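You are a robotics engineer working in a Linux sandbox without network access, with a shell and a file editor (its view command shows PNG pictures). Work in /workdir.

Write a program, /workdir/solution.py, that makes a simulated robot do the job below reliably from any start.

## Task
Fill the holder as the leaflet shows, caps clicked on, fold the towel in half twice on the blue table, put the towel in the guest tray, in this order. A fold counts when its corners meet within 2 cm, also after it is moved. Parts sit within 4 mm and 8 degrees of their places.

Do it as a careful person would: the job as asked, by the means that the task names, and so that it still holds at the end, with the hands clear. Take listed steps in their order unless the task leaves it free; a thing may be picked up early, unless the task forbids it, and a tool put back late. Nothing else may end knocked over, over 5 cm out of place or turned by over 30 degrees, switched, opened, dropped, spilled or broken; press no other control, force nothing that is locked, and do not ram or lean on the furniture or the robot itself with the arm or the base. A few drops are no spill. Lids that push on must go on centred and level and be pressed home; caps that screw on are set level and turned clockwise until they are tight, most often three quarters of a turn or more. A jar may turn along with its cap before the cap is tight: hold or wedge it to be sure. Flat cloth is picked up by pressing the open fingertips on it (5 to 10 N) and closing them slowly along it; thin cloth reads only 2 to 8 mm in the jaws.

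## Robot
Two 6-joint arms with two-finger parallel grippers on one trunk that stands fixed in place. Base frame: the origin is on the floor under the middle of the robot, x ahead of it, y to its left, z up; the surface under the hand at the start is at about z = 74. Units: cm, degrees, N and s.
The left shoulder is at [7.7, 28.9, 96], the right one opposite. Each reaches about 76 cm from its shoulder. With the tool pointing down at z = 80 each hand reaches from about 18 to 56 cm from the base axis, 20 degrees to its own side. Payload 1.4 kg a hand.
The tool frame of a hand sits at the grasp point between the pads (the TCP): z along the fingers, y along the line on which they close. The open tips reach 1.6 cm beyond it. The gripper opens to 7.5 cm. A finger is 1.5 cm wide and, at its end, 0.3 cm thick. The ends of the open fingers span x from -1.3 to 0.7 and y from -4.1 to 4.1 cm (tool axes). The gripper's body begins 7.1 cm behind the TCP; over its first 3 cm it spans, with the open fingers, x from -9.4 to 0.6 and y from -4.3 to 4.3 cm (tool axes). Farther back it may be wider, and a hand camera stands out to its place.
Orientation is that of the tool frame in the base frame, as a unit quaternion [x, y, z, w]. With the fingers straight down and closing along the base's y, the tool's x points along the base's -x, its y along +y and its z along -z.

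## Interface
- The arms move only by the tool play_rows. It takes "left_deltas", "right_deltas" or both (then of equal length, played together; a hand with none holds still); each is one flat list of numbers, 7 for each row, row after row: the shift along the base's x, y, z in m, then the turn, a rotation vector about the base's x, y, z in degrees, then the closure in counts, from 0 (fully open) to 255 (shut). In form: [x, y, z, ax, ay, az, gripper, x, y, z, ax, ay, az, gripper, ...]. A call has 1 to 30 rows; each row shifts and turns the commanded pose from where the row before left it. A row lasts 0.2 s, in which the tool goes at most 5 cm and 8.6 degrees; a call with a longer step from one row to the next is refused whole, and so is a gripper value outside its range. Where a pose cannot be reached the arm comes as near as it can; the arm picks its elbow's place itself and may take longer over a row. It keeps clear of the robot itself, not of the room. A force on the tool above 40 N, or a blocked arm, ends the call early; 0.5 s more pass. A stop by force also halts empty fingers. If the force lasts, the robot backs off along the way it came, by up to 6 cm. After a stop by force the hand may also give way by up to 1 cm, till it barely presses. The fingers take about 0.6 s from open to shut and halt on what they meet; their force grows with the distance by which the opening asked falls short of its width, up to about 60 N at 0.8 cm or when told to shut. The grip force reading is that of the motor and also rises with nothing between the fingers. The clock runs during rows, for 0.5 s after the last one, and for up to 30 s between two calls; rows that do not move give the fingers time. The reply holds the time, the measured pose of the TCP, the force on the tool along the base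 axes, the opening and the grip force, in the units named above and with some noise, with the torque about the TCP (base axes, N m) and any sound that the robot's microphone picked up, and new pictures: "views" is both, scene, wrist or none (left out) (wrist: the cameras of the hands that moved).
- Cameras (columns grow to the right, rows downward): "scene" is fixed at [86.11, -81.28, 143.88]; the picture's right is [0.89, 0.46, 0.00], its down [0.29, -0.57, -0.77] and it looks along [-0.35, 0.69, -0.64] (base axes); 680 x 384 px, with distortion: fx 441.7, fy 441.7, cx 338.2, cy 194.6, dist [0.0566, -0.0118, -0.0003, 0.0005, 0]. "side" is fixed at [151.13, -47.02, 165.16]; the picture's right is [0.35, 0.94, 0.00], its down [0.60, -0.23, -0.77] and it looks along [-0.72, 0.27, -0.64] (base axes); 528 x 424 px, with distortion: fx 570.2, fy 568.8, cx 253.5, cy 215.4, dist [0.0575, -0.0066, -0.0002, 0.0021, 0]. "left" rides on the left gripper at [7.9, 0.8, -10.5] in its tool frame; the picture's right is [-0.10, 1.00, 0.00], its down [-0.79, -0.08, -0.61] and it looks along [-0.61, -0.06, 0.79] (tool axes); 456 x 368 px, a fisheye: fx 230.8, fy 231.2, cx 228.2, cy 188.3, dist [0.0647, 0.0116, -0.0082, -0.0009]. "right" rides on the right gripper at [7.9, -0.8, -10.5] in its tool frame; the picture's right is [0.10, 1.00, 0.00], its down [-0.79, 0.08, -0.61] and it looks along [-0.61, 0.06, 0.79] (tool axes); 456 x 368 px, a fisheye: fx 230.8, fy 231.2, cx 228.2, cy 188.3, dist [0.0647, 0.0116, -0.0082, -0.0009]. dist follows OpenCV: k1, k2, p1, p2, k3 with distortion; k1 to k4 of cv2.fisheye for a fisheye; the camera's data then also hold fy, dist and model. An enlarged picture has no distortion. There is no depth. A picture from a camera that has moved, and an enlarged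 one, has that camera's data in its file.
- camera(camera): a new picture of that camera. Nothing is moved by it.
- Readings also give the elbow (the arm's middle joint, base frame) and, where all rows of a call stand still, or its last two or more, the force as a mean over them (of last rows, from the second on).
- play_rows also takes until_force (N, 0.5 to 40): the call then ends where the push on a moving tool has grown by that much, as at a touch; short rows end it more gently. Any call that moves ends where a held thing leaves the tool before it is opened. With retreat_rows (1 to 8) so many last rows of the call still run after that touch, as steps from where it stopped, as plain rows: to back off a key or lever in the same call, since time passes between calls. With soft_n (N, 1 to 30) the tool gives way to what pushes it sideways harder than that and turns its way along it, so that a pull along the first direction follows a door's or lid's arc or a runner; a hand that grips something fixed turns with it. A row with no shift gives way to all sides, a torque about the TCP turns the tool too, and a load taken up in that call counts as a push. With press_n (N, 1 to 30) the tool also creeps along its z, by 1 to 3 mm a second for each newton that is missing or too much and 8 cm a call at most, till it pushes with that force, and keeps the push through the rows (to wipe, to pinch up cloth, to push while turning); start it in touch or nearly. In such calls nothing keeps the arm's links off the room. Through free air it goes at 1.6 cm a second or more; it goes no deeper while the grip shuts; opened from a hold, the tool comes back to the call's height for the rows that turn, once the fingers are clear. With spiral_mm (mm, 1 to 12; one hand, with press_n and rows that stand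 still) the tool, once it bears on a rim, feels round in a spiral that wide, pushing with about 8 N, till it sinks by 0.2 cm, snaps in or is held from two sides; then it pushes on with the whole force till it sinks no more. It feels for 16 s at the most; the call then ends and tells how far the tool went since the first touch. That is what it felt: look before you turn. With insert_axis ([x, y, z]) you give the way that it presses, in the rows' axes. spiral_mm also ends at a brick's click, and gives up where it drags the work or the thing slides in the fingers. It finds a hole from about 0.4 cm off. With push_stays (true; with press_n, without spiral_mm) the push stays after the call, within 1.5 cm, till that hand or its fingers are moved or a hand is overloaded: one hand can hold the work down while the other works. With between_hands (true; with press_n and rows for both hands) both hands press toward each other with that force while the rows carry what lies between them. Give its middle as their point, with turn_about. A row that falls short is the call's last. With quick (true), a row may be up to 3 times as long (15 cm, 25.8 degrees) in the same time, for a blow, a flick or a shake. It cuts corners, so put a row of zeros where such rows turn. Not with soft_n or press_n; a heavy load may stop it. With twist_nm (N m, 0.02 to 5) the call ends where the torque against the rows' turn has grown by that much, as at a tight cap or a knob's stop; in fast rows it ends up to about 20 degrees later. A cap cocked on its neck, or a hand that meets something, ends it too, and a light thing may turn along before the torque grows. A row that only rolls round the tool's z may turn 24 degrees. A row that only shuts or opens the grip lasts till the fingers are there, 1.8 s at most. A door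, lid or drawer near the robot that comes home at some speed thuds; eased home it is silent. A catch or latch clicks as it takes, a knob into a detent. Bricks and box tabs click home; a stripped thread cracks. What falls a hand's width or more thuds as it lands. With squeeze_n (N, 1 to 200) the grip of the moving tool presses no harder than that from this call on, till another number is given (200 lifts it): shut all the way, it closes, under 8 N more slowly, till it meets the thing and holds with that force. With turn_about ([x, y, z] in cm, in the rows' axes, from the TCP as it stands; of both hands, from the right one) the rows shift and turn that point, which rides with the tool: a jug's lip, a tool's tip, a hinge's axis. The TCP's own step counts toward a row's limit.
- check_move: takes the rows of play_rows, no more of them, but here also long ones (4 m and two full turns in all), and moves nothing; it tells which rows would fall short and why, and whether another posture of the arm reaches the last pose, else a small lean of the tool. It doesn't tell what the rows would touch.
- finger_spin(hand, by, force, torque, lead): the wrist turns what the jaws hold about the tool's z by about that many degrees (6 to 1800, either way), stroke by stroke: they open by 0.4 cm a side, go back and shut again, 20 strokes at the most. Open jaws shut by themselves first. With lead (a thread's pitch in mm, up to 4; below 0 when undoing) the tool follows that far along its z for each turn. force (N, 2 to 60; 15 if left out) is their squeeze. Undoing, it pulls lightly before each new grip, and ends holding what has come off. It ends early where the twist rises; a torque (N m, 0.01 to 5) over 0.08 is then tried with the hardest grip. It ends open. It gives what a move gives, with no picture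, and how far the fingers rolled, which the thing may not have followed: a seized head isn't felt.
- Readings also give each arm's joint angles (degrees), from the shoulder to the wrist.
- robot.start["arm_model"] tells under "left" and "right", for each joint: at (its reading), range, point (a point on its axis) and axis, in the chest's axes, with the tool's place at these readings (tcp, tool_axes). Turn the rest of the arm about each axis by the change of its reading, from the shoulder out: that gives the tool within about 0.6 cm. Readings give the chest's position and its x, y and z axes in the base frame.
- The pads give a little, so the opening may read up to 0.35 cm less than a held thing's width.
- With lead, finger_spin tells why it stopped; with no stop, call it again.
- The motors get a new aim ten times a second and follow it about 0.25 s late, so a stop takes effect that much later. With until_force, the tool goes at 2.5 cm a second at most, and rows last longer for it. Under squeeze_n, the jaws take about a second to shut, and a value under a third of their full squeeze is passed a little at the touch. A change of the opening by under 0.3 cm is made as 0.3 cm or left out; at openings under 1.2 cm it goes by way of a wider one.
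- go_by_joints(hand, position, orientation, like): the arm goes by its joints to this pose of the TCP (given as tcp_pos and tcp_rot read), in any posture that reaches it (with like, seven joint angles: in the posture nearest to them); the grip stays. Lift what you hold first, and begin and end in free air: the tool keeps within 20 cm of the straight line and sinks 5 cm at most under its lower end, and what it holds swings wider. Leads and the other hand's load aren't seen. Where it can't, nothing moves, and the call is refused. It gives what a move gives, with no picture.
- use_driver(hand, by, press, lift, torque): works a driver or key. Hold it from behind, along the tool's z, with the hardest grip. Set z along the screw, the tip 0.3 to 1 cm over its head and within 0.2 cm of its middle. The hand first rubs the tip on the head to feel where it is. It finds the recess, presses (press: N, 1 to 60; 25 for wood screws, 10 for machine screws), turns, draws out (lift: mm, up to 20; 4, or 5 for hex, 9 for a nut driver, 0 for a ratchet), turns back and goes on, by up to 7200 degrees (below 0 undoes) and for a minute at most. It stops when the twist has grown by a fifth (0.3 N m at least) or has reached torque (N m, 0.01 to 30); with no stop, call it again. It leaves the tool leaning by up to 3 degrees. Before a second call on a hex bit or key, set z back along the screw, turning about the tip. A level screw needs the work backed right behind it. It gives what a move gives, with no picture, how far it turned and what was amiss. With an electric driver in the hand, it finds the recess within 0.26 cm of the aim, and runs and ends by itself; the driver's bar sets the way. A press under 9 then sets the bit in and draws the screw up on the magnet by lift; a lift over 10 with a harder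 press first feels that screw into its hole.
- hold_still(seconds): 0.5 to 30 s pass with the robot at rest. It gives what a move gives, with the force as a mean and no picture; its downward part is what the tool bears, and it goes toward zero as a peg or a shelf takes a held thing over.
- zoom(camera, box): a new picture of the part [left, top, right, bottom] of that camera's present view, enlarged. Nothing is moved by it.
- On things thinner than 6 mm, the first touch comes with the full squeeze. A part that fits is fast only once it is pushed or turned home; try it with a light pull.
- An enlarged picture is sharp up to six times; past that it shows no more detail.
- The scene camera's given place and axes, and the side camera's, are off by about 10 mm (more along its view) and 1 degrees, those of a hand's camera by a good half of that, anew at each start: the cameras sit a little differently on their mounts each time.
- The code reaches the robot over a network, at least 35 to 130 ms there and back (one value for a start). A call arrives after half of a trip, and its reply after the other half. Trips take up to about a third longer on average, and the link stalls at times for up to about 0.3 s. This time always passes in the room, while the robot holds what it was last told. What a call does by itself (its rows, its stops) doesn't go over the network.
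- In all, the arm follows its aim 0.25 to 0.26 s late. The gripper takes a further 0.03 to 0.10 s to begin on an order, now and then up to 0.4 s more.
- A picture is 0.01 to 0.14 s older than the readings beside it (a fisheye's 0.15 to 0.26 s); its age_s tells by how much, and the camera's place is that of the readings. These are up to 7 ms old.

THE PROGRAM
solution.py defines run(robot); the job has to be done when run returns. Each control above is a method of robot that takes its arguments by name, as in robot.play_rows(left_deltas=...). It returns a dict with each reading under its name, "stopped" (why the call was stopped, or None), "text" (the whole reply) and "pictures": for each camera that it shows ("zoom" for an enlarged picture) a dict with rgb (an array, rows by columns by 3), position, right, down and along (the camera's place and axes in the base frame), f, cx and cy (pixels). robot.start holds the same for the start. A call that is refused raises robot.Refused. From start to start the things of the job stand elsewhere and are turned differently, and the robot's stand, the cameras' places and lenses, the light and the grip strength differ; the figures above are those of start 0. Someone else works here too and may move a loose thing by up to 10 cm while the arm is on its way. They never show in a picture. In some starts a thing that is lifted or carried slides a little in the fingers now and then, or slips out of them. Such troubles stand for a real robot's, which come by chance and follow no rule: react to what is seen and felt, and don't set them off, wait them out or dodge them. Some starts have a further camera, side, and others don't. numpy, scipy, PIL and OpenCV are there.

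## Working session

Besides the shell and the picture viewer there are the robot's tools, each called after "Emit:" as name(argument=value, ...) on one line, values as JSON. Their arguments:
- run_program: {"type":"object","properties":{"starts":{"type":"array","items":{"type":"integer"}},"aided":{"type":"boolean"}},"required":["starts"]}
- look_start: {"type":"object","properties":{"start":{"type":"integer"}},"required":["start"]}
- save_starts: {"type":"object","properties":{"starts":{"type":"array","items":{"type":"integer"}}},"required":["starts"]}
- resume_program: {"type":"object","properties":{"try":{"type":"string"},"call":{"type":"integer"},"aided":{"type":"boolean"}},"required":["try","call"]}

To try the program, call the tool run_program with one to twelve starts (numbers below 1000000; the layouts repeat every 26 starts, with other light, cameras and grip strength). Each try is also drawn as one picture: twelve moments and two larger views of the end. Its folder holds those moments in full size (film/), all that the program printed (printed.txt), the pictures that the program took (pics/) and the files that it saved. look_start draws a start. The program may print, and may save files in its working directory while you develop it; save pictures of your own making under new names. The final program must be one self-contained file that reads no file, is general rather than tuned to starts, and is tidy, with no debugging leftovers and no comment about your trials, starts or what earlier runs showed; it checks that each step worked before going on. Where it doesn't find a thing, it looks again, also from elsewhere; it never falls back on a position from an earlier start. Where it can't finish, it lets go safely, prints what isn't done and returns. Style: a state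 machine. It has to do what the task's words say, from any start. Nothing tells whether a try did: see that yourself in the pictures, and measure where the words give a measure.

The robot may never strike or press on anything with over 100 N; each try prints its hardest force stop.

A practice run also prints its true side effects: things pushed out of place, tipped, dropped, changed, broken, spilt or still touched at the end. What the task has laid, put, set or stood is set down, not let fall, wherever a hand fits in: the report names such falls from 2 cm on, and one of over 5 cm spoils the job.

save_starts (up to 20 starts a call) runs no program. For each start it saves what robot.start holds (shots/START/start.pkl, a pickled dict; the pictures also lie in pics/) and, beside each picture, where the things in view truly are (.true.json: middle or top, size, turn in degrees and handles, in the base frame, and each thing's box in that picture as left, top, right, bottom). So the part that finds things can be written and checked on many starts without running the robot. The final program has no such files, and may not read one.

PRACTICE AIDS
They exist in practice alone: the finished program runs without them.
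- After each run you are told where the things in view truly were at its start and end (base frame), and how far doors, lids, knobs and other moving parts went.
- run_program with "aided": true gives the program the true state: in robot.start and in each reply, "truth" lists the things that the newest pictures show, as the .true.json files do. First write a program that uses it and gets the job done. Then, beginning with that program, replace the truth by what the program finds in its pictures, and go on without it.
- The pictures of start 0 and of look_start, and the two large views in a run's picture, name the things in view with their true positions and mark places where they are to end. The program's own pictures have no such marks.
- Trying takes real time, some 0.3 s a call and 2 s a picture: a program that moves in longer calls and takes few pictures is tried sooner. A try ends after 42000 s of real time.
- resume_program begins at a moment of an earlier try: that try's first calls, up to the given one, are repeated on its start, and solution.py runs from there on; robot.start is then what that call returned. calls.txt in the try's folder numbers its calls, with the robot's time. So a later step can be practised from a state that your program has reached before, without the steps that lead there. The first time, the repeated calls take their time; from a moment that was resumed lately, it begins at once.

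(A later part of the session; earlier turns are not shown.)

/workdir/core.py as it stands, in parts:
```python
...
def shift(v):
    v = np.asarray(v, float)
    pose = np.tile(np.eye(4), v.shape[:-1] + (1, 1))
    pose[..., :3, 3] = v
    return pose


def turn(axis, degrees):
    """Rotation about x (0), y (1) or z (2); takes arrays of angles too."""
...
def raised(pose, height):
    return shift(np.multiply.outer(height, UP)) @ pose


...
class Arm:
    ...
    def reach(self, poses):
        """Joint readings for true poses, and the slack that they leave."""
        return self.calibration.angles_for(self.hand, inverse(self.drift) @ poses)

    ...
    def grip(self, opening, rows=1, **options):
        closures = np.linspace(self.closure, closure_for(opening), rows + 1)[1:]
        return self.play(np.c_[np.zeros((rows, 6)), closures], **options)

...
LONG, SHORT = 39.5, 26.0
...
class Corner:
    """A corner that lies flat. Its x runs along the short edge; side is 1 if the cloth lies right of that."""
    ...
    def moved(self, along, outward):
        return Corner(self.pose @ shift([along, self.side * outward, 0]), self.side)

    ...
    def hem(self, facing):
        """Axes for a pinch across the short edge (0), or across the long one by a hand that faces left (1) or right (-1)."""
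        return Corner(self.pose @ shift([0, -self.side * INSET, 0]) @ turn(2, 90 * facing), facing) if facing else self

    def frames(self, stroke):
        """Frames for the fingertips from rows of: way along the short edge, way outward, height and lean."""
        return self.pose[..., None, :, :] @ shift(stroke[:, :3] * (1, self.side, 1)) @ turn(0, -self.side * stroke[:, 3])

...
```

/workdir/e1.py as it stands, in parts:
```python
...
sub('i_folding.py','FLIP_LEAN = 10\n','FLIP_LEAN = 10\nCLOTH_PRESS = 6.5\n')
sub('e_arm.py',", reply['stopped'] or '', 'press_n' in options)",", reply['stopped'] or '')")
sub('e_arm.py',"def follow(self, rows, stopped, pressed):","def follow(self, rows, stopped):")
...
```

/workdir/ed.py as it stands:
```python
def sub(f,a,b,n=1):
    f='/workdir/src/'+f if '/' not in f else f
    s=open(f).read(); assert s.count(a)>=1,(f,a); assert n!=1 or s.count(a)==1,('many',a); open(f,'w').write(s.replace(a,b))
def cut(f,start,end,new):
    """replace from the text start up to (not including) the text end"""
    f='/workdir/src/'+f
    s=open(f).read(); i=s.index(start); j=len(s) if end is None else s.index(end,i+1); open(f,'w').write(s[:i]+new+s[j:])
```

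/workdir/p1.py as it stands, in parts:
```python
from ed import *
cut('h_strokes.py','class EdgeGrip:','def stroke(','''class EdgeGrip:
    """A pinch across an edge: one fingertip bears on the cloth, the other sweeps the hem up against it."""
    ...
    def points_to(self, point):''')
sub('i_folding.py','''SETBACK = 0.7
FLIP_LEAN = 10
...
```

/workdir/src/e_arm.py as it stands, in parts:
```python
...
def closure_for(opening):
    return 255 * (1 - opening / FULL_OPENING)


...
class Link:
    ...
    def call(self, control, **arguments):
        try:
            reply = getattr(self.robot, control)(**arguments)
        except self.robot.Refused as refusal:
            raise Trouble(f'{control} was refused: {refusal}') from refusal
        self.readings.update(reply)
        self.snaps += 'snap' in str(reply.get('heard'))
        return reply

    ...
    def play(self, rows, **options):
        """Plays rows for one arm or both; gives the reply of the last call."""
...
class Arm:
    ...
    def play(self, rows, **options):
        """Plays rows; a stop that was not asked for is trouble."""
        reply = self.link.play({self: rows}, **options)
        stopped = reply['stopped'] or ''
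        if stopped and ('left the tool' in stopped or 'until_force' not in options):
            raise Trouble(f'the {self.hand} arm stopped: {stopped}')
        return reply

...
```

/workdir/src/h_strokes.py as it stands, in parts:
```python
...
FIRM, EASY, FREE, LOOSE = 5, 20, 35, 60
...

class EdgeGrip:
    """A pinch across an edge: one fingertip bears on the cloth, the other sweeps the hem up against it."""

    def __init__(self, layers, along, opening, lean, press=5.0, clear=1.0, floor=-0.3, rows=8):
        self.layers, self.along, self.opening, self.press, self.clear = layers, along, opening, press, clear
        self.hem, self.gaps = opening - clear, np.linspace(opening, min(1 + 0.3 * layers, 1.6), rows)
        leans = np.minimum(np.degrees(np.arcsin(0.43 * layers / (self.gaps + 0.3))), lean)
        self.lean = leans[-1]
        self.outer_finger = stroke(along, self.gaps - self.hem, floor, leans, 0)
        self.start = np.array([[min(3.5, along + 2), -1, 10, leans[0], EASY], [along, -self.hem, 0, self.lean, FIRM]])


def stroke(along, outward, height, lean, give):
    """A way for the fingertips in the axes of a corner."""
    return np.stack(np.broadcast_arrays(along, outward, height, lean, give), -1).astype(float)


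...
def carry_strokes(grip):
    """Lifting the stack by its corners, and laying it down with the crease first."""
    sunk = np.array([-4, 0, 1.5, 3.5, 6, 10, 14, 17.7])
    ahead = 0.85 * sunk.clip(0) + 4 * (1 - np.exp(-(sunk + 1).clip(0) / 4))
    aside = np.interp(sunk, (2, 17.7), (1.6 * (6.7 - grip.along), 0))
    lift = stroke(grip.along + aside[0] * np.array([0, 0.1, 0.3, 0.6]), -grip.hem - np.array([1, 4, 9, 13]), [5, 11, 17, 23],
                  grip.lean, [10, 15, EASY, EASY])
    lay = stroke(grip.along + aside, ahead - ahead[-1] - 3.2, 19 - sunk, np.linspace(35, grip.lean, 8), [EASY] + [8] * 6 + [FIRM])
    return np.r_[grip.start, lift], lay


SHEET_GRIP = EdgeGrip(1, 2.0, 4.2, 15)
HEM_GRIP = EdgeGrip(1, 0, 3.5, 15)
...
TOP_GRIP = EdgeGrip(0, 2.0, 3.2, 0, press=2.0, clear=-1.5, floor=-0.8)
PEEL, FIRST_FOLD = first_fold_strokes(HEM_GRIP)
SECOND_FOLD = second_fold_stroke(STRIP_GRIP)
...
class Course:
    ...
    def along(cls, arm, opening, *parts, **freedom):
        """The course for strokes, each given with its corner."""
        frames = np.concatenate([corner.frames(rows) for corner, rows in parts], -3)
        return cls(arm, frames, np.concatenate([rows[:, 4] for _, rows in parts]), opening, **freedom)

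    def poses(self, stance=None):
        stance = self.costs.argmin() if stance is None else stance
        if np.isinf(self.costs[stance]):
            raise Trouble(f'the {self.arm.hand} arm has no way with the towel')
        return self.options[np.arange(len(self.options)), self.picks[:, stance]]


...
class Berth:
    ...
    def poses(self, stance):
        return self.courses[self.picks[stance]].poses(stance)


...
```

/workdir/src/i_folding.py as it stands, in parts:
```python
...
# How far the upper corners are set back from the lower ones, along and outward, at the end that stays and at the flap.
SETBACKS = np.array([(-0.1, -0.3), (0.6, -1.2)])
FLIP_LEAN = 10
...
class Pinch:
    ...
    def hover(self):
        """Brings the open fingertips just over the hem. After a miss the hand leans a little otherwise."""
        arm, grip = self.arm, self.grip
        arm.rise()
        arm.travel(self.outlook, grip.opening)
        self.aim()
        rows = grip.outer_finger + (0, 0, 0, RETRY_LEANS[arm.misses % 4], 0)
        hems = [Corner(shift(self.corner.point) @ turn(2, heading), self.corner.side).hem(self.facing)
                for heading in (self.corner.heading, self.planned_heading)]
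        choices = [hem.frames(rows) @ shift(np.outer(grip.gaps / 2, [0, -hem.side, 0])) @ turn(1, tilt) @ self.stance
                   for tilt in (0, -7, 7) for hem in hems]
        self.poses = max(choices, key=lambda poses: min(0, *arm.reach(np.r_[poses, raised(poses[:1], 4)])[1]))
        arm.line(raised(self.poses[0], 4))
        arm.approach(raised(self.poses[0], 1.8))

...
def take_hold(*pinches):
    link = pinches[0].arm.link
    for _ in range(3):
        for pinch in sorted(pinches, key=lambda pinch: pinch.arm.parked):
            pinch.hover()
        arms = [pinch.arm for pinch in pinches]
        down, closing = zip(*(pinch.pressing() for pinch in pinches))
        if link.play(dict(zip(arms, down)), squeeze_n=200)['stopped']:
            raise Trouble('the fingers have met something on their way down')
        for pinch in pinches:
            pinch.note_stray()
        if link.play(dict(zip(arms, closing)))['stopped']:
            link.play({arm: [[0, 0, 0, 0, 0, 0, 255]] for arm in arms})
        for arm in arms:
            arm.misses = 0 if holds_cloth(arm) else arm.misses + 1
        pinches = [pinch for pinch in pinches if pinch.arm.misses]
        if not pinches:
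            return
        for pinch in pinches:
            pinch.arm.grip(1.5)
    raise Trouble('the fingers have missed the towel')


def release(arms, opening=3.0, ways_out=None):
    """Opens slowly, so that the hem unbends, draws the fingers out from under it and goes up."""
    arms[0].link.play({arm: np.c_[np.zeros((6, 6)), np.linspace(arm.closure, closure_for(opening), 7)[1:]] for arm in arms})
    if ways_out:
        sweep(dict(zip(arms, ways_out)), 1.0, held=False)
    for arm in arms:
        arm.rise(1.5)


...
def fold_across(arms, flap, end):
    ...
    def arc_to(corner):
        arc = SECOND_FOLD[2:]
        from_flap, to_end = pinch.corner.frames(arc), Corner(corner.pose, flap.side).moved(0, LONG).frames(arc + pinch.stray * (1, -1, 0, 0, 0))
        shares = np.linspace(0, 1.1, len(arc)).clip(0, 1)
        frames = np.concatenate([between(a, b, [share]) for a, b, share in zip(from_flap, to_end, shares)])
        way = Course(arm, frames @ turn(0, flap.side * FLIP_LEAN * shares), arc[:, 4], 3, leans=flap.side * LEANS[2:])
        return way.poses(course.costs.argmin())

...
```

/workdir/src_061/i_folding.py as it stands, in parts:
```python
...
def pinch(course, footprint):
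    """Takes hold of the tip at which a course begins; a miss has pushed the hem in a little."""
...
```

```bash
cd /workdir && ./mjall > /tmp/before.txt; python - <<'E'
from ed import *
cut('h_strokes.py','class EdgeGrip:','def stroke(','''class EdgeGrip:
    """A pinch across an edge: one fingertip bears on the cloth, the other sweeps the hem up against it.

    The first sinks till it is `rest` over the table. It makes the share `drag` of the closing, the second the remainder.
    """

    def __init__(self, layers, along, opening, lean, rest, press=5.0, drag=0.0, clear=1.0, floor=-0.3, rows=8):
        self.layers, self.along, self.opening, self.press, self.clear = layers, along, opening, press, clear
        self.hem, self.gaps = opening - clear, np.linspace(opening, min(1 + 0.3 * layers, 1.6), rows)
        leans = np.minimum(np.degrees(np.arcsin(rest / (self.gaps + 0.3))), lean)
        self.lean = leans[-1]
        self.outer_finger = stroke(along, clear - (1 - drag) * (opening - self.gaps), floor, leans, 0)
        self.start = np.array([[min(3.5, along + 2), -1, 10, leans[0], EASY], [along, -self.hem, 0, self.lean, FIRM]])


''')
cut('h_strokes.py','SHEET_GRIP = ','PEEL, FIRST','''SHEET_GRIP = EdgeGrip(layers=1, along=2.0, opening=4.2, lean=15, rest=0.43)
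HEM_GRIP = EdgeGrip(layers=1, along=0.0, opening=3.5, lean=15, rest=0.43)
STRIP_GRIP = EdgeGrip(layers=2, along=6.5, opening=5.0, lean=22, rest=0.8, drag=0.1)
STACK_GRIP = EdgeGrip(layers=4, along=5.0, opening=7.4, lean=39, rest=1.2, press=12.0, drag=0.25, rows=15)
# With both fingertips lightly on the cloth, only its top layer comes along.
TOP_GRIP = EdgeGrip(layers=0, along=2.0, opening=3.2, lean=0, rest=0.0, press=2.0, clear=-1.5, floor=-0.8)
''')
sub('e_arm.py',"""        self.readings.update(reply)
""","""        if 'out of reach' in reply['text'] and not reply['stopped']:
            reply = {**reply, 'stopped': 'a row has fallen short'}
        self.readings.update(reply)
""")
sub('i_folding.py',"""    arms[0].link.play({arm: np.c_[np.zeros((6, 6)), np.linspace(arm.closure, closure_for(opening), 7)[1:]] for arm in arms})
""","""    for _ in range(3):
        rows = {arm: np.c_[np.zeros((6, 6)), np.linspace(arm.closure, closure_for(opening), 7)[1:]] for arm in arms}
        if not arms[0].link.play(rows)['stopped']:
            break
""")
E
grep -n "^class EdgeGrip" -A16 src/h_strokes.py | tail -5; ./mjall > /tmp/after.txt; cut -c1-150 /tmp/before.txt | sed 's/.*fold/fold/' > /tmp/b1;  sed 's/spread.*fold/fold/' /tmp/after.txt | paste -d'|' - /tmp/b1 | sed 's/\[([^f]*flip/flip/g; s/\[[^]]*\] un//g'
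```

```text
27-        self.start = np.array([[min(3.5, along + 2), -1, 10, leans[0], EASY], [along, -self.hem, 0, self.lean, FIRM]])
28-
29-
30-def stroke(along, outward, height, lean, give):
31-    """A way for the fingertips in the axes of a corner."""
0 fold  [ -9.  -25.5] -8 1 flip [inf, 1.4] r 6.8 35.0 13s|fold  [ -9.  -25.5] -8 1 flip [inf, 1.4] r 6.8 35.0 13s
1 fold  [ -9.  -25.5] 0 1 flip [1.2, inf] r 2.5 12.5 16s|fold  [ -9.  -25.5] 0 1 flip [1.2, inf] l 12.5 50.0 r 2.4 12.5 16s
2 fold  [ -9. -27.] 0 1 flip [1.1, inf] l 3.0 12.5 r 5.1 35.0 13s|fold  [ -9. -27.] 0 1 flip [1.1, inf] l 2.9 12.5 r 5.0 35.0 12s
3 fold  [-18. -27.] 0 1 flip [1.2, inf] r 2.8 5.0 14s|fold  [-15. -27.] 0 1 flip [1.3, inf] r 2.7 12.5 15s
4 fold  [-12. -24.] -16 1 flip [1.2, inf] l 4.3 35.0 16s|fold  [-12. -24.] -16 1 flip [1.2, inf] l 4.3 35.0 15s
5 fold  [-21. -24.] -8 1 flip [1.2, inf] r 2.5 12.5 13s|fold  [-18. -27.] 0 1 flip [1.2, inf] r 2.4 12.5 14s
6 fold  [-21. -24.] -8 1 flip [1.2, inf] r 2.6 12.5 17s|fold  [-18. -27.] 0 1 flip [1.2, inf] r 2.4 12.5 18s
7 fold  [-12. -24.] -16 1 flip [1.3, inf] r 18.0 35.0 16s|fold  [-12. -24.] -16 1 flip [1.3, inf] r 16.1 42.5 16s
8 fold  [ -9. -27.] 0 1 flip [1.8, inf] l 6.4 42.5 r 2.9 5.0 11s|fold  [ -9. -27.] 0 1 flip [1.8, inf] l 5.4 42.5 r 3.0 5.0 12s
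9 fold  [ -6. -27.] 0 1 flip [1.3, inf] l 16.1 50.0 r 2.5 12.5 16s|fold  [ -6. -27.] 0 1 flip [1.3, inf] l 14.4 50.0 r 2.5 12.5 18s
10 fold  [ -9.  -25.5] 0 1 flip [1.2, inf] r 2.6 12.5 16s|fold  [ -9.  -25.5] 0 1 flip [1.2, inf] r 2.4 12.5 17s
11 fold  [ -3.  -25.5] -8 1 flip [inf, 1.7] r 6.9 35.0 13s|fold  [ -3.  -25.5] -8 1 flip [inf, 1.7] r 6.9 35.0 13s
12 fold  [-21. -24.] -8 1 flip [1.2, inf] r 2.6 12.5 13s|fold  [-18. -27.] 0 1 flip [1.2, inf] r 2.4 12.5 13s
13 fold  [ -9.  -25.5] 0 1 flip [1.2, inf] r 2.5 12.5 20s|fold  [ -9.  -25.5] 0 1 flip [1.2, inf] r 2.4 12.5 19s
14 fold  [-18.  -22.5] -16 1 flip [1.5, inf] r 6.4 35.0 13s|fold  [-18.  -22.5] -16 1 flip [1.5, inf] r 6.3 35.0 12s
15 fold  [ -3.  -25.5] -8 1 flip [inf, 1.6] r 5.5 35.0 12s|fold  [ -3.  -25.5] -8 1 flip [inf, 1.6] r 5.5 35.0 12s
16 fold  [ -6.  -25.5] -8 1 flip [inf, 1.3] r 8.5 35.0 12s|fold  [ -6.  -25.5] -8 1 flip [inf, 1.3] r 8.4 35.0 12s
17 fold  [ -3.  -25.5] -8 1 flip [inf, 1.6] r 5.6 35.0 10s|fold  [ -3.  -25.5] -8 1 flip [inf, 1.6] r 5.6 35.0 11s
18 fold  [-15. -24.] 0 1 flip [1.2, inf] l 6.7 12.5 r 3.4 5.0 11s|fold  [ -9. -24.] 0 1 flip [1.2, inf] l 6.8 12.5 r 3.2 5.0 12s
19 fold  [-27.  -22.5] -8 1 flip [1.1, inf] l 10.9 42.5 r 2.6 12.5 13s|fold  [-12. -24.] 0 1 flip [1.2, inf] l 10.6 42.5 r 2.4 12.5 14s
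20 fold  [ -9.  -25.5] 0 1 flip [1.2, inf] r 2.6 12.5 16s|fold  [ -9.  -25.5] 0 1 flip [1.2, inf] r 2.5 12.5 18s
21 fold  [-27.  -22.5] -8 1 flip [1.1, inf] r 2.6 12.5 16s|fold  [-12. -24.] 0 1 flip [1.2, inf] r 2.4 12.5 17s
22 fold  [-24. -24.] 0 1 flip [1.2, inf] l 17.8 20.0 r 2.8 5.0 10s|fold  [ -9. -24.] 0 1 flip [1.2, inf] r 2.6 5.0 12s
23 fold  [ -0.  -25.5] 0 1 flip [1.2, inf] r 2.9 5.0 16s|fold  [ -0. -27.] 0 1 flip [1.2, inf] r 2.8 5.0 18s
24 fold  [-24.  -22.5] -8 1 flip [1.2, inf] l 25.1 12.5 r 3.4 -2.5 11s|fold  [ -9. -24.] 0 1 flip [1.2, inf] r 3.1 -2.5 12s
25 fold  [-24. -24.] -8 1 flip [1.1, inf] r 3.2 5.0 13s|fold  [-12. -24.] 0 1 flip [1.2, inf] r 2.9 5.0 15s
```

```bash
cd /workdir && python - <<'E'
from ed import *
sub('h_strokes.py','''    The first sinks till it is `rest` over the table. It makes the share `drag` of the closing, the second the remainder.
''','''    The first rests so high over the table and drags the cloth for a share of the closing. The hand therefore leans more
    and more as it closes: by the degrees given at least, and further where the arm can.
''')
sub('h_strokes.py','''        self.layers, self.along, self.opening, self.press, self.clear = layers, along, opening, press, clear
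''','''        self.layers, self.along, self.opening, self.lean, self.press, self.clear = layers, along, opening, lean, press, clear
''')
sub('h_strokes.py','''        leans = np.minimum(np.degrees(np.arcsin(rest / (self.gaps + 0.3))), lean)
        self.lean = leans[-1]
''','''        leans = np.degrees(np.arcsin(rest / (self.gaps + 0.3)))
''')
sub('h_strokes.py','lean=39, rest','lean=26, rest')
sub('h_strokes.py','np.linspace(35, grip.lean, 8)','np.linspace(35, 40, 8)')
sub('i_folding.py','''        choices = [hem.frames(rows) @ shift(np.outer(grip.gaps / 2, [0, -hem.side, 0])) @ turn(1, tilt) @ self.stance
                   for tilt in (0, -7, 7) for hem in hems]
        self.poses = max(choices, key=lambda poses: min(0, *arm.reach(np.r_[poses, raised(poses[:1], 4)])[1]))
''','''        ways = [np.c_[rows[:, :3], np.minimum(rows[:, 3], grip.lean + more)] for more in (15, 7, 0)]
        choices = [hem.frames(way) @ shift(np.outer(grip.gaps / 2, [0, -hem.side, 0])) @ turn(1, tilt) @ self.stance
                   for tilt in (0, -7, 7) for hem in hems for way in ways]
        self.poses = max(choices, key=lambda poses: min(0.5, *arm.reach(np.r_[poses, raised(poses[:1], 4)])[1]))
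''')
sub('i_folding.py',"Corner(corner.pose, flap.side).moved(0, LONG).frames(arc + pinch.stray * (1, -1, 0, 0, 0))","landing.frames(arc + pinch.stray * (1, -1, 0, 0, 0))")
sub('i_folding.py',"        arc = SECOND_FOLD[2:]\n","        arc, landing = SECOND_FOLD[2:], Corner(corner.pose, flap.side).moved(-0.3, LONG)\n")
sub('i_folding.py',"SETBACKS = np.array([(-0.1, -0.3), (0.6, -1.2)])","SETBACKS = np.array([(-0.1, -0.35), (0.6, -1.1)])")
E
./mjall | sed 's/spread.*fold/fold/; s/\[([^f]*flip/flip/g; s/\[[^]]*\] un//g' | paste - -
```

```text
0 fold  [ -9.  -25.5] -8 1 flip [inf, 1.4] r 6.6 35.0 11s	1 fold  [ -9. -27.] 0 1 flip [1.2, inf] l 12.3 50.0 r 2.5 12.5 15s
2 fold  [ -9. -27.] 0 1 flip [1.1, inf] l 2.9 12.5 r 6.3 42.5 12s	3 fold  [-15. -27.] 0 1 flip [1.3, inf] r 2.9 12.5 13s
4 fold  [-12. -24.] -16 1 flip [1.2, inf] l 4.2 35.0 15s	5 fold  [-18. -27.] 0 1 flip [1.2, inf] r 2.5 12.5 12s
6 fold  [-18. -27.] 0 1 flip [1.2, inf] r 2.6 12.5 16s	7 fold  [-12. -24.] -16 1 flip [1.3, inf] r 18.1 35.0 14s
8 fold  [ -9. -27.] 0 1 flip [1.8, inf] l 6.3 42.5 r 3.0 5.0 10s	9 fold  [ -6. -27.] 0 1 flip [1.3, inf] l 14.2 50.0 r 2.7 12.5 15s
10 fold  [ -9. -27.] 0 1 flip [1.2, inf] r 2.5 12.5 15s	11 fold  [ -3.  -25.5] -8 1 flip [inf, 1.7] r 6.7 35.0 11s
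12 fold  [-18. -27.] 0 1 flip [1.2, inf] r 2.6 12.5 11s	13 fold  [ -9. -27.] 0 1 flip [1.2, inf] r 2.5 12.5 16s
14 fold  [-18.  -22.5] -16 1 flip [1.5, inf] r 6.3 35.0 12s	15 fold  [ -3.  -25.5] -8 1 flip [inf, 1.6] r 5.4 35.0 11s
16 fold  [ -6.  -25.5] -8 1 flip [inf, 1.3] r 8.3 35.0 11s	17 fold  [ -3.  -25.5] -8 1 flip [inf, 1.6] r 5.4 35.0 9s
18 fold  [ -9.  -22.5] 0 1 flip [1.1, inf] l 5.5 12.5 r 3.1 12.5 10s	19 fold  [-12. -24.] 0 1 flip [1.2, inf] l 10.0 42.5 r 2.6 12.5 13s
20 fold  [ -9. -27.] 0 1 flip [1.2, inf] r 2.6 12.5 17s	21 fold  [-12. -24.] 0 1 flip [1.2, inf] r 2.5 12.5 15s
22 fold  [ -9. -24.] 0 1 flip [1.2, inf] r 2.8 5.0 10s	23 fold  [ -0. -27.] 0 1 flip [1.2, inf] r 3.0 5.0 15s
24 fold  [ -9. -24.] 0 1 flip [1.2, inf] r 3.4 -2.5 10s	25 fold  [-12. -24.] 0 1 flip [1.2, inf] r 3.2 5.0 13s
```

```bash
cd /workdir && cat src/f_holder.py
```

```text
# ---------------------------------------------------------------------------------------------
# Looking round, and carrying bottles and caps
# ---------------------------------------------------------------------------------------------

# The fingers' slant against a thing's own axis, and their tilt in the room that the table allows.
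SLANTS = (-135, -90, -46, -40, -32, -22, -12, 0, 10, 20, 30, 38, 45, 50, 52.5, 54.5, 60, 65, 90, 135)
TILT_RANGE = (-46, 65)
SWIVELS = np.arange(-105, 106, 15)
CAMERA_ON_TOOL = np.array([7.9, 0, -10.5])
FREE_SIGHT = np.array([-0.26, 0, 0.965])
CAP_SEAT = 6.2
# Where the load is first set on a rim, along and across the hand's heading: a soft wrist slides it ahead.
STARTS = ((-0.22, 0, 0), (-0.22, 0.3, 0), (-0.22, -0.3, 0))


def in_sight(poses, target):
    """Whether the hand's camera sees the target past the robot's body."""
    return body_gap(np.linspace(place(poses @ shift(CAMERA_ON_TOOL)), target, 16, axis=-2)).min(-1) > 0.5


def viewpoints(arm, target, distances=(22, 28, 35)):
    """Free poses, with their joint angles, from which the hand's camera sees the target past the fingers."""
    swivel, tilt, roll, distance = grid([-70, -35, 0, 35, 70], [-30, -15, 0, 20, 40], [-45, 0, 45], distances).T
    poses = tool_pose(target, arm.heading_to(target) + swivel, tilt, roll)
    poses = poses @ shift(-CAMERA_ON_TOOL - np.outer(distance, FREE_SIGHT))
    angles, slack = arm.reach(poses)
    poses, angles = poses[slack > 4], angles[slack > 4]
    free = (arm.room(angles) > 1.5) & in_sight(poses, target)
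    return poses[free], angles[free]


def look_at(arm, target, distances=(22, 28, 35), novelty=1.0, steep=0.0):
    """Looks at a point from a posture that is near at hand yet unlike the earlier ones."""
    poses, angles = viewpoints(arm, target, distances)
    earlier = np.array([shot[1] for shot in arm.calibration.shots[arm.hand]])
    news = norm((angles[:, None] - earlier) * (1.5, 1.5, 1.5, 1, 1, 0.6)).min(1)
    slant = np.degrees(np.arccos(unit(place(poses @ shift(CAMERA_ON_TOOL)) - target)[:, 2]))
    for index in np.argsort(0.3 * norm(angles - arm.angles) - novelty * np.minimum(news, 70) + steep * slant)[:3]:
        try:
            arm.route(angles[index])
        except Trouble:
            continue
        arm.travel(poses[index], FULL_OPENING if arm.load is None else None)
        return arm.look()
    return None


def look_with_either(arms, target, novelty, steep=0.0):
    """A picture of a point by the hand that is better placed for it, or none."""
    for arm in sorted(arms, key=lambda arm: abs(norm(target[:2] - arm.linkage.base[:2]) - 25)):
        if len(viewpoints(arm, target)[0]) or norm(place(arm.other.pose) - target) < 35:
            arm.other.park()
            arm.rise()
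            view = look_at(arm, target, (28, 34, 40) if steep else (22, 28, 35), novelty, steep)
            if view:
                return [view]
    return []


def grasp_on(kind, slant):
    """The tool's pose in a thing's axes: a bottle is held by its far end, a cap with the very tips."""
    flip = 180.0 * (abs(slant) > 90)
    slant = wrap(slant - flip)
    sine, cosine = np.sin(np.radians(slant)), np.cos(np.radians(slant))
    if kind == CAP:
        height, back = 0.4 + 0.65 * abs(sine) + 1.6 * cosine, 0.9 * sine
    else:
        height, back = np.where(abs(slant) > 47, 4.9, 4.3), 0.55 * sine
    middle = middle_of(kind)
    return shift(middle) @ turn(1, flip) @ tool_pose(np.stack([-back, 0 * back, height], -1) - middle, 0, slant)


def stances(arm, foot, attitude, heading=None):
    """Headings and attitudes under which a thing can be gripped; a thing yet to be laid points away."""
    around = arm.heading_to(foot) + SWIVELS
    if attitude != 90:
        return grid(np.r_[around, 0, 90 * arm.linkage.side], [attitude])
    if heading is None:
        return np.r_[grid(around[abs(SWIVELS) < 80], [90]), grid(around[abs(SWIVELS) > 100], [-90])]
    return np.array([[heading, 90], [heading + 180, -90]])


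def grasp_options(arms, kind, foot, margin, skip, attitude=0, heading=None):
    """For each hand and slant, the cheapest stance in which the hand can come down on a thing here."""
    options = {}
    for arm in arms:
        choices = np.array([(slant, *stance) for slant in SLANTS for stance in stances(arm, foot, attitude, heading)
                            if TILT_RANGE[0] <= wrap(slant - stance[1]) <= TILT_RANGE[1]])
        slant, headings, attitudes = choices.T
        poses = resting(kind, foot, headings, attitudes) @ grasp_on(kind, slant)
        rise = CEILING + 1.5 - foot[2] if foot[2] < CEILING - 3 else 4.5
        angles, slack = arm.reach(raised(poses, np.linspace(0, 1, 5)[:, None] * rise))
        slack = np.minimum(slack[:3].min(0), slack.min(0) + 1.2)
        usable = np.flatnonzero(slack > 0.6)
        if not len(usable):
            continue
        opening = width_of(kind) + margin
        centres, radii = arm.balls(angles[:, usable], opening, loaded=False)
        things = np.minimum(arm.scene.gap(centres, skip), centres[..., 2] - TABLE_Z + 0.2 + 9 * (radii < 1.3)) - radii
        things = things.min((0, 2))
        body, least = (arm.body_room(angles[:, usable], opening, guard).min(0) for guard in (0.9, 0.2))
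        towel = (arm.scene.heap_gap(centres[0]) - radii).min(-1)
        costs = (1.5 / np.clip(things, 0.1, 2.5) + 0.5 / np.clip(body, 0.1, 2) + 12 * np.clip(0.1 - body, 0, 1)
                 + 0.8 * np.clip(1 - towel, 0, 4)
                 + 6 / np.clip(slack[usable], 1, 12) + abs(wrap(slant - attitudes)[usable] - 5) / 25
                 + abs(wrap(headings[usable] - arm.heading_to(foot))) / 90
                 + 6 * ~in_sight(raised(poses[usable], 2.0), foot + UP))
        for index in np.argsort(-costs):
            if things[index] > 0.3 and least[index] > 0.1:
                options[arm, slant[usable[index]]] = (costs[index], choices[usable[index], 1:])
    return options


class Carry:
    """One way to take a thing from where it rests to a target: hand, slant and both stances."""

    def __init__(self, thing, key, pick, target, put, final):
        self.thing, (self.arm, self.slant), self.target, self.final = thing, key, target, final
        self.cost, self.pick, self.put = pick[0] + put[0], pick[1], put[1]
        self.setbacks, self.snaps = 0, self.arm.link.snaps

    @property
    def snapped(self):
        return self.thing.kind == CAP and self.final and self.arm.link.snaps > self.snaps


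def pick_options(arms, thing):
    scene = arms[0].scene
    return grasp_options(arms, thing.kind, scene.foot(thing), 2.4, [thing], thing.attitude, scene.heading(thing))


def cheapest_carry(thing, picks, target, puts, final=False):
    carries = [Carry(thing, key, picks[key], target, puts[key], final) for key in picks if key in puts]
    return min(carries, key=lambda way: way.cost, default=None)


def relay(arms, thing, picks, puts=None, attitude=0):
    """A carry to a free place on the table; with `puts`, one from which another grasp reaches the goal."""
    scene = arms[0].scene
    spots = grid(np.arange(24, 66, 3), np.arange(-30, 60, 3), [TABLE_Z])
    room = np.minimum(scene.gap(spots + UP, [thing]), scene.heap_gap(spots + UP)) - 2.5 * (attitude == 90)
    free = (room > 3.5) & (scene.inset(spots) > 5)
    awkward = -2 * np.minimum(room, 7)
    for options in (picks, puts) if puts else (picks,):
        usual = [abs(norm(spots[:, :2] - arm.linkage.base[:2]) - (26 if attitude else 42 + 0.3 * slant))
                 for arm, slant in options if attitude or abs(slant) < 90]
        awkward = awkward + np.maximum(np.min(usual or [0], 0), 2 if attitude else 6)
    best, tried = None, []
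    for target in spots[free][np.argsort(awkward[free])]:
        if all(norm(target - other) > 4 for other in tried):
            tried.append(target)
            there = grasp_options(arms, thing.kind, target, 2.4, [thing], attitude)
            way = cheapest_carry(thing, picks, target, there)
            onward = cheapest_carry(thing, there, None, puts) if puts else way
            if way and onward and (best is None or way.cost + onward.cost < best.cost):
                way.cost += onward.cost
                best = way
        if len(tried) >= (8 if best else 30):
            break
    return best


def plan_carry(arms, thing, target, bottle):
    """The best next carry of a thing toward its target: straight there, or by way of the table."""
    picks, puts = pick_options(arms, thing), grasp_options(arms, thing.kind, target, 1.0, [thing, bottle])
    if not picks or not puts:
        return None
    way = cheapest_carry(thing, picks, target, puts, True)
    if way is None or way.cost > 14:
        other = relay(arms, thing, picks, puts)
        way = other if way is None or (other and other.cost < way.cost - 2) else way
    if way is None and thing.attitude:
        way = relay(arms, thing, picks) or relay(arms, thing, picks, puts, 90) or relay(arms, thing, picks, None, 90)
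    return way


def pick_up(way):
    """Comes down on a thing, looking on the way, grips it and lifts it."""
    arm, thing, scene = way.arm, way.thing, way.arm.scene
    opening, planned = width_of(thing.kind) + 2.4, scene.foot(thing)
    lay, attitude = scene.heading(thing), thing.attitude
    nominal = grasp_on(thing.kind, way.slant)

    def grasp():
        turned = wrap(scene.heading(thing) - lay) * (attitude == 90)
        moved = norm(scene.foot(thing) - planned) > 1.5 or abs(turned) > 20 or thing.attitude != attitude
        if moved or thing not in scene.things:
            raise Trouble(f'the {NAMES[thing.kind]} is not as it was seen before')
        return resting(thing.kind, scene.foot(thing), way.pick[0] + turned, way.pick[1]) @ nominal

    arm.other.park()
    views = [] if in_sight(raised(grasp(), 2.0), planned + UP) else [look_at(arm, planned, novelty=0)]
    arm.travel(arm.lifted(grasp(), opening), opening)
    views.append(arm.look())
    arm.approach(raised(grasp(), 3.5 if attitude == 90 else 2.0))
    views.append(arm.look())
    if not any(view and scene.shows(view, thing) for view in views):
        scene.lose(thing, planned)
    arm.approach(grasp(), 1.0)
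    arm.look()
    if norm(arm.miss(grasp())) > 0.25:
        arm.line(grasp())
    arm.grip(0, squeeze_n=45 if thing.kind == CAP else 30)
    if abs(arm.gap - width_of(thing.kind) + 0.15) > 0.5:
        gap = arm.gap
        arm.grip(opening)
        scene.lose(thing, planned)
        raise Trouble(f'the fingers closed to {gap} cm on the {NAMES[thing.kind]}')
    error = difference(np.eye(4), inverse(arm.pose) @ grasp())
    arm.load, arm.grasp = thing, twist(error * (1, 0, 1, 0, 1, 0)) @ inverse(nominal)
    scene.things.remove(thing)
    arm.rise()
    check_load(arm)


def check_load(arm):
    """Looks whether the held thing is still there and whether it has slid down between the fingers."""
    kind, view = arm.load.kind, arm.look()
    if arm.gap < width_of(kind) - 0.9:
        raise Trouble(f'the {NAMES[kind]} has left the fingers')
    held = arm.pose @ arm.grasp
    freedom = np.c_[[-UP, 0.02 * arm.pose[:3, 1]], np.zeros((2, 3))]
    fits = [fit_outline(view, shape_of(kind), raised(held, -slide), freedom, 0.5) for slide in (0, 0.6, 1.2)]
    pose, quality, spread = max(fits, key=lambda fit: np.linalg.eigvalsh(fit[2])[0])
    slide = held[2, 3] - pose[2, 3]
    plain_to_see = unit(view.eye - place(held))[2] < 0.9 and quality > 0.25 and np.linalg.eigvalsh(spread)[0] > 3
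    if plain_to_see and 0.25 < abs(slide) < 1.5:
        arm.grasp = inverse(arm.pose) @ raised(held, -slide)


def let_go(arm, margin=1.0):
    arm.grip(width_of(arm.load.kind) + margin)
    arm.load = None


def load_foot(arm):
    return place(arm.pose @ arm.grasp)


def bring(way, target):
    """Carries the load over a target, which may change with each look. Gives the pose at an offset from it."""
    arm, planned = way.arm, target()

    def over(offset):
        if norm(target() - planned) > 2:
            raise Trouble('the holder has been moved')
        return resting(arm.load.kind, target() + offset, *way.put) @ inverse(arm.grasp)

    arm.travel(arm.lifted(over(3.5 * UP), arm.gap))
    check_load(arm)
    return over


def set_down(way):
    arm, kind = way.arm, way.thing.kind
    over = bring(way, lambda: way.target)
    arm.approach(over(1.5 * UP))
    arm.line(over(-0.3 * UP), 0.5)
    middle = carry(arm.pose @ arm.grasp, middle_of(kind))
    thing = arm.scene.add(kind, middle, 1.3, 1.0, *way.put)
    thing.failures, thing.votes = way.thing.failures, 1
    let_go(arm, 2.4)
    arm.rise()
    arm.look()


def feel_round(way, pose_at, middle):
    """Bears lightly on the rim and feels round its middle in a growing spiral. Tells whether the load has sunk in.

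    The spiral is kept centred against the slide that a soft wrist gives. A cap that sinks far off lies beside the neck.
    """
    arm, heights, ahead, slide, spiral = way.arm, [], level(way.put[0]), 0.0, [0 * UP]
    arm.line(pose_at(0 * UP), 0.4)
    for stroke in range(7):
        miss = load_foot(arm) - middle
        heights.append(miss[2])
        if way.snapped or heights[-1] < np.clip(max(heights) - 0.45, -0.65 + 0.1 * (stroke > 0), -0.38):
            return way.snapped or arm.load.kind != CAP or norm(miss[:2]) < 0.7
        slide = np.clip(slide + 0.7 * (miss - spiral[-1]) @ ahead, -0.8, 0.8)
        turns = stroke + np.arange(1, 7) / 6
        spiral = carry(turn(2, way.put[0]), level(180 - 270 * turns) * (1, 1.5, 0) * (0.3 + 0.1 * turns[:, None]))
        if stroke < 6:
            arm.pass_by([pose_at(offset - slide * ahead) for offset in spiral])
    return False


def fit_in(way, target, depth):
    """Lowers the load into (or over) an opening of this depth. Gives the pose in which it would be home."""
    arm, over = way.arm, bring(way, target)
    for start in carry(turn(2, way.put[0]), STARTS) + depth * UP:
        arm.approach(over(start + 1.5 * UP))
        arm.look()
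        arm.approach(over(start + 0.6 * UP), 0.7)
        sunk = feel_round(way, lambda offset: over(start + offset - 1.1 * UP), target() + depth * UP)
        arm.scene.renew_holder(sigma=0.15)
        if sunk:
            arm.line(over((depth - 1) * UP), 0.5)
            return over(0 * UP)
        arm.line(arm.lifted(over(start + 3 * UP), arm.gap))
        check_load(arm)
    raise Trouble(f'the {NAMES[arm.load.kind]} does not go into its place')


def seat_bottle(way):
    arm, scene, kind = way.arm, way.arm.scene, way.thing.kind
    arm.line(raised(fit_in(way, lambda: scene.hole(kind), HOLDER_TOP - SEAT_Z), -0.1), 0.5)
    scene.add(kind, scene.hole(kind), 2.0, 0.15).seated = True
    let_go(arm)
    arm.rise()
    arm.look()


def press_cap(way, bottle):
    """Sets the cap over the neck and bears down on it, harder and harder, till it snaps."""
    arm, scene = way.arm, way.arm.scene
    fit_in(way, lambda: scene.foot(bottle) + CAP_SEAT * UP, 1.0)
    touching, foot, force = arm.read_pose, load_foot(arm), 0
    while force < 34 and not way.snapped and norm(load_foot(arm) - foot) < 0.5 + 0.065 * force:
        harder = force + (10 if force == 0 else 5)
        arm.push(touching, foot, (force, harder))
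        force = harder
    if force:
        arm.push(touching, foot, (force, 0))
    scene.renew_holder()
    if not way.snapped:
        raise Trouble(f'the cap does not snap onto the {NAMES[bottle.kind]}')
    bottle.capped = True
    let_go(arm)
    arm.rise()
    arm.look()
```

```bash
cd /workdir && python - <<'E'
import json,glob
f=sorted(glob.glob('shots/1/pics/*.true.json'))[0]; d=json.load(open(f))
for t in (d if isinstance(d,list) else d.get('things',d)): print(json.dumps(t)[:420])
E
ls runs/064_start184/film | head -30
```

```text
{"name": "mini shampoo bottle", "centre": [39.1, 24.1, 77.6], "size": [3.2, 3.2, 7.2], "yaw": 162.0, "tilt": 0, "foot_top_z": [74.0, 81.2], "box": [243, 123, 267, 159]}
{"name": "mini hair oil bottle", "centre": [45.8, 20.2, 77.6], "size": [3.2, 3.2, 7.2], "yaw": -49.0, "tilt": 0, "foot_top_z": [74.0, 81.2], "box": [218, 163, 239, 199]}
{"name": "mini body wash bottle", "centre": [63.1, 29.2, 77.6], "size": [3.2, 3.2, 7.2], "yaw": 98.0, "tilt": 0, "foot_top_z": [74.0, 81.2], "box": [267, 231, 287, 265]}
{"name": "mini lotion bottle", "centre": [47.6, 12.4, 77.6], "size": [3.2, 3.2, 7.2], "yaw": -126.0, "tilt": 0, "foot_top_z": [74.0, 81.2], "box": [174, 174, 195, 210]}
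{"name": "talc shaker", "centre": [62.0, 17.7, 77.3], "size": [3.2, 3.2, 6.6], "yaw": 94.0, "tilt": 0, "foot_top_z": [74.0, 80.6], "box": [212, 230, 229, 263]}
{"name": "bottle cap", "centre": [56.7, 24.6, 74.8], "size": [2.5, 2.5, 1.7], "yaw": -175.0, "tilt": 0, "foot_top_z": [74.0, 75.7], "box": [248, 210, 261, 226]}
{"name": "bottle cap", "centre": [47.8, 29.5, 74.8], "size": [2.5, 2.5, 1.7], "yaw": -65.0, "tilt": 0, "foot_top_z": [74.0, 75.7], "box": [275, 173, 284, 188]}
{"name": "bottle cap", "centre": [49.9, 39.3, 74.8], "size": [2.5, 2.5, 1.7], "yaw": -116.0, "tilt": 0, "foot_top_z": [74.0, 75.7], "box": [326, 180, 342, 195]}
{"name": "bottle cap", "centre": [41.1, 12.0, 74.8], "size": [2.5, 2.5, 1.7], "yaw": -56.0, "tilt": 0, "foot_top_z": [74.0, 75.7], "box": [168, 140, 185, 160]}
{"name": "towel", "centre": [38.3, -8.0, 76.2], "corners": [[30.5, 2.5, 75.4], [38.0, -20.9, 75.1], [46.0, -14.8, 77.1], [40.3, 4.4, 74.3]], "top_z": 80.9, "own_corners": [[33.3, 1.0, 74.3], [35.7, -12.7, 74.3], [36.0, -19.7, 76.2], [40.3, 4.4, 74.3]], "lies_open": 0.25, "box": [15, 78, 138, 189]}
{"name": "blue table", "top": [59.0, -2.0, 74.0], "size": [139.0, 71.0], "yaw": -90.0}
{"name": "tray", "top": [43.5, -34.5, 74.5], "size": [19.0, 26.0], "yaw": -79.0}
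{"name": "bottle holder", "centre": [57.5, -2.0, 75.2], "size": [28.6, 6.0, 2.4], "yaw": -90.0, "tilt": 0, "foot_top_z": [74.0, 76.4], "box": [67, 206, 196, 241]}
{"name": "guest tray", "centre": [43.5, -34.5, 75.4], "size": [20.0, 27.0, 2.8], "yaw": -79.0, "tilt": 0, "foot_top_z": [74.0, 76.8], "box": [-51, 98, 57, 231]}
00_0s.png
01_48s.png
02_86s.png
03_139s.png
04_198s.png
05_315s.png
06_436s.png
07_576s.png
08_638s.png
09_787s.png
10_919s.png
11_983s.png
```

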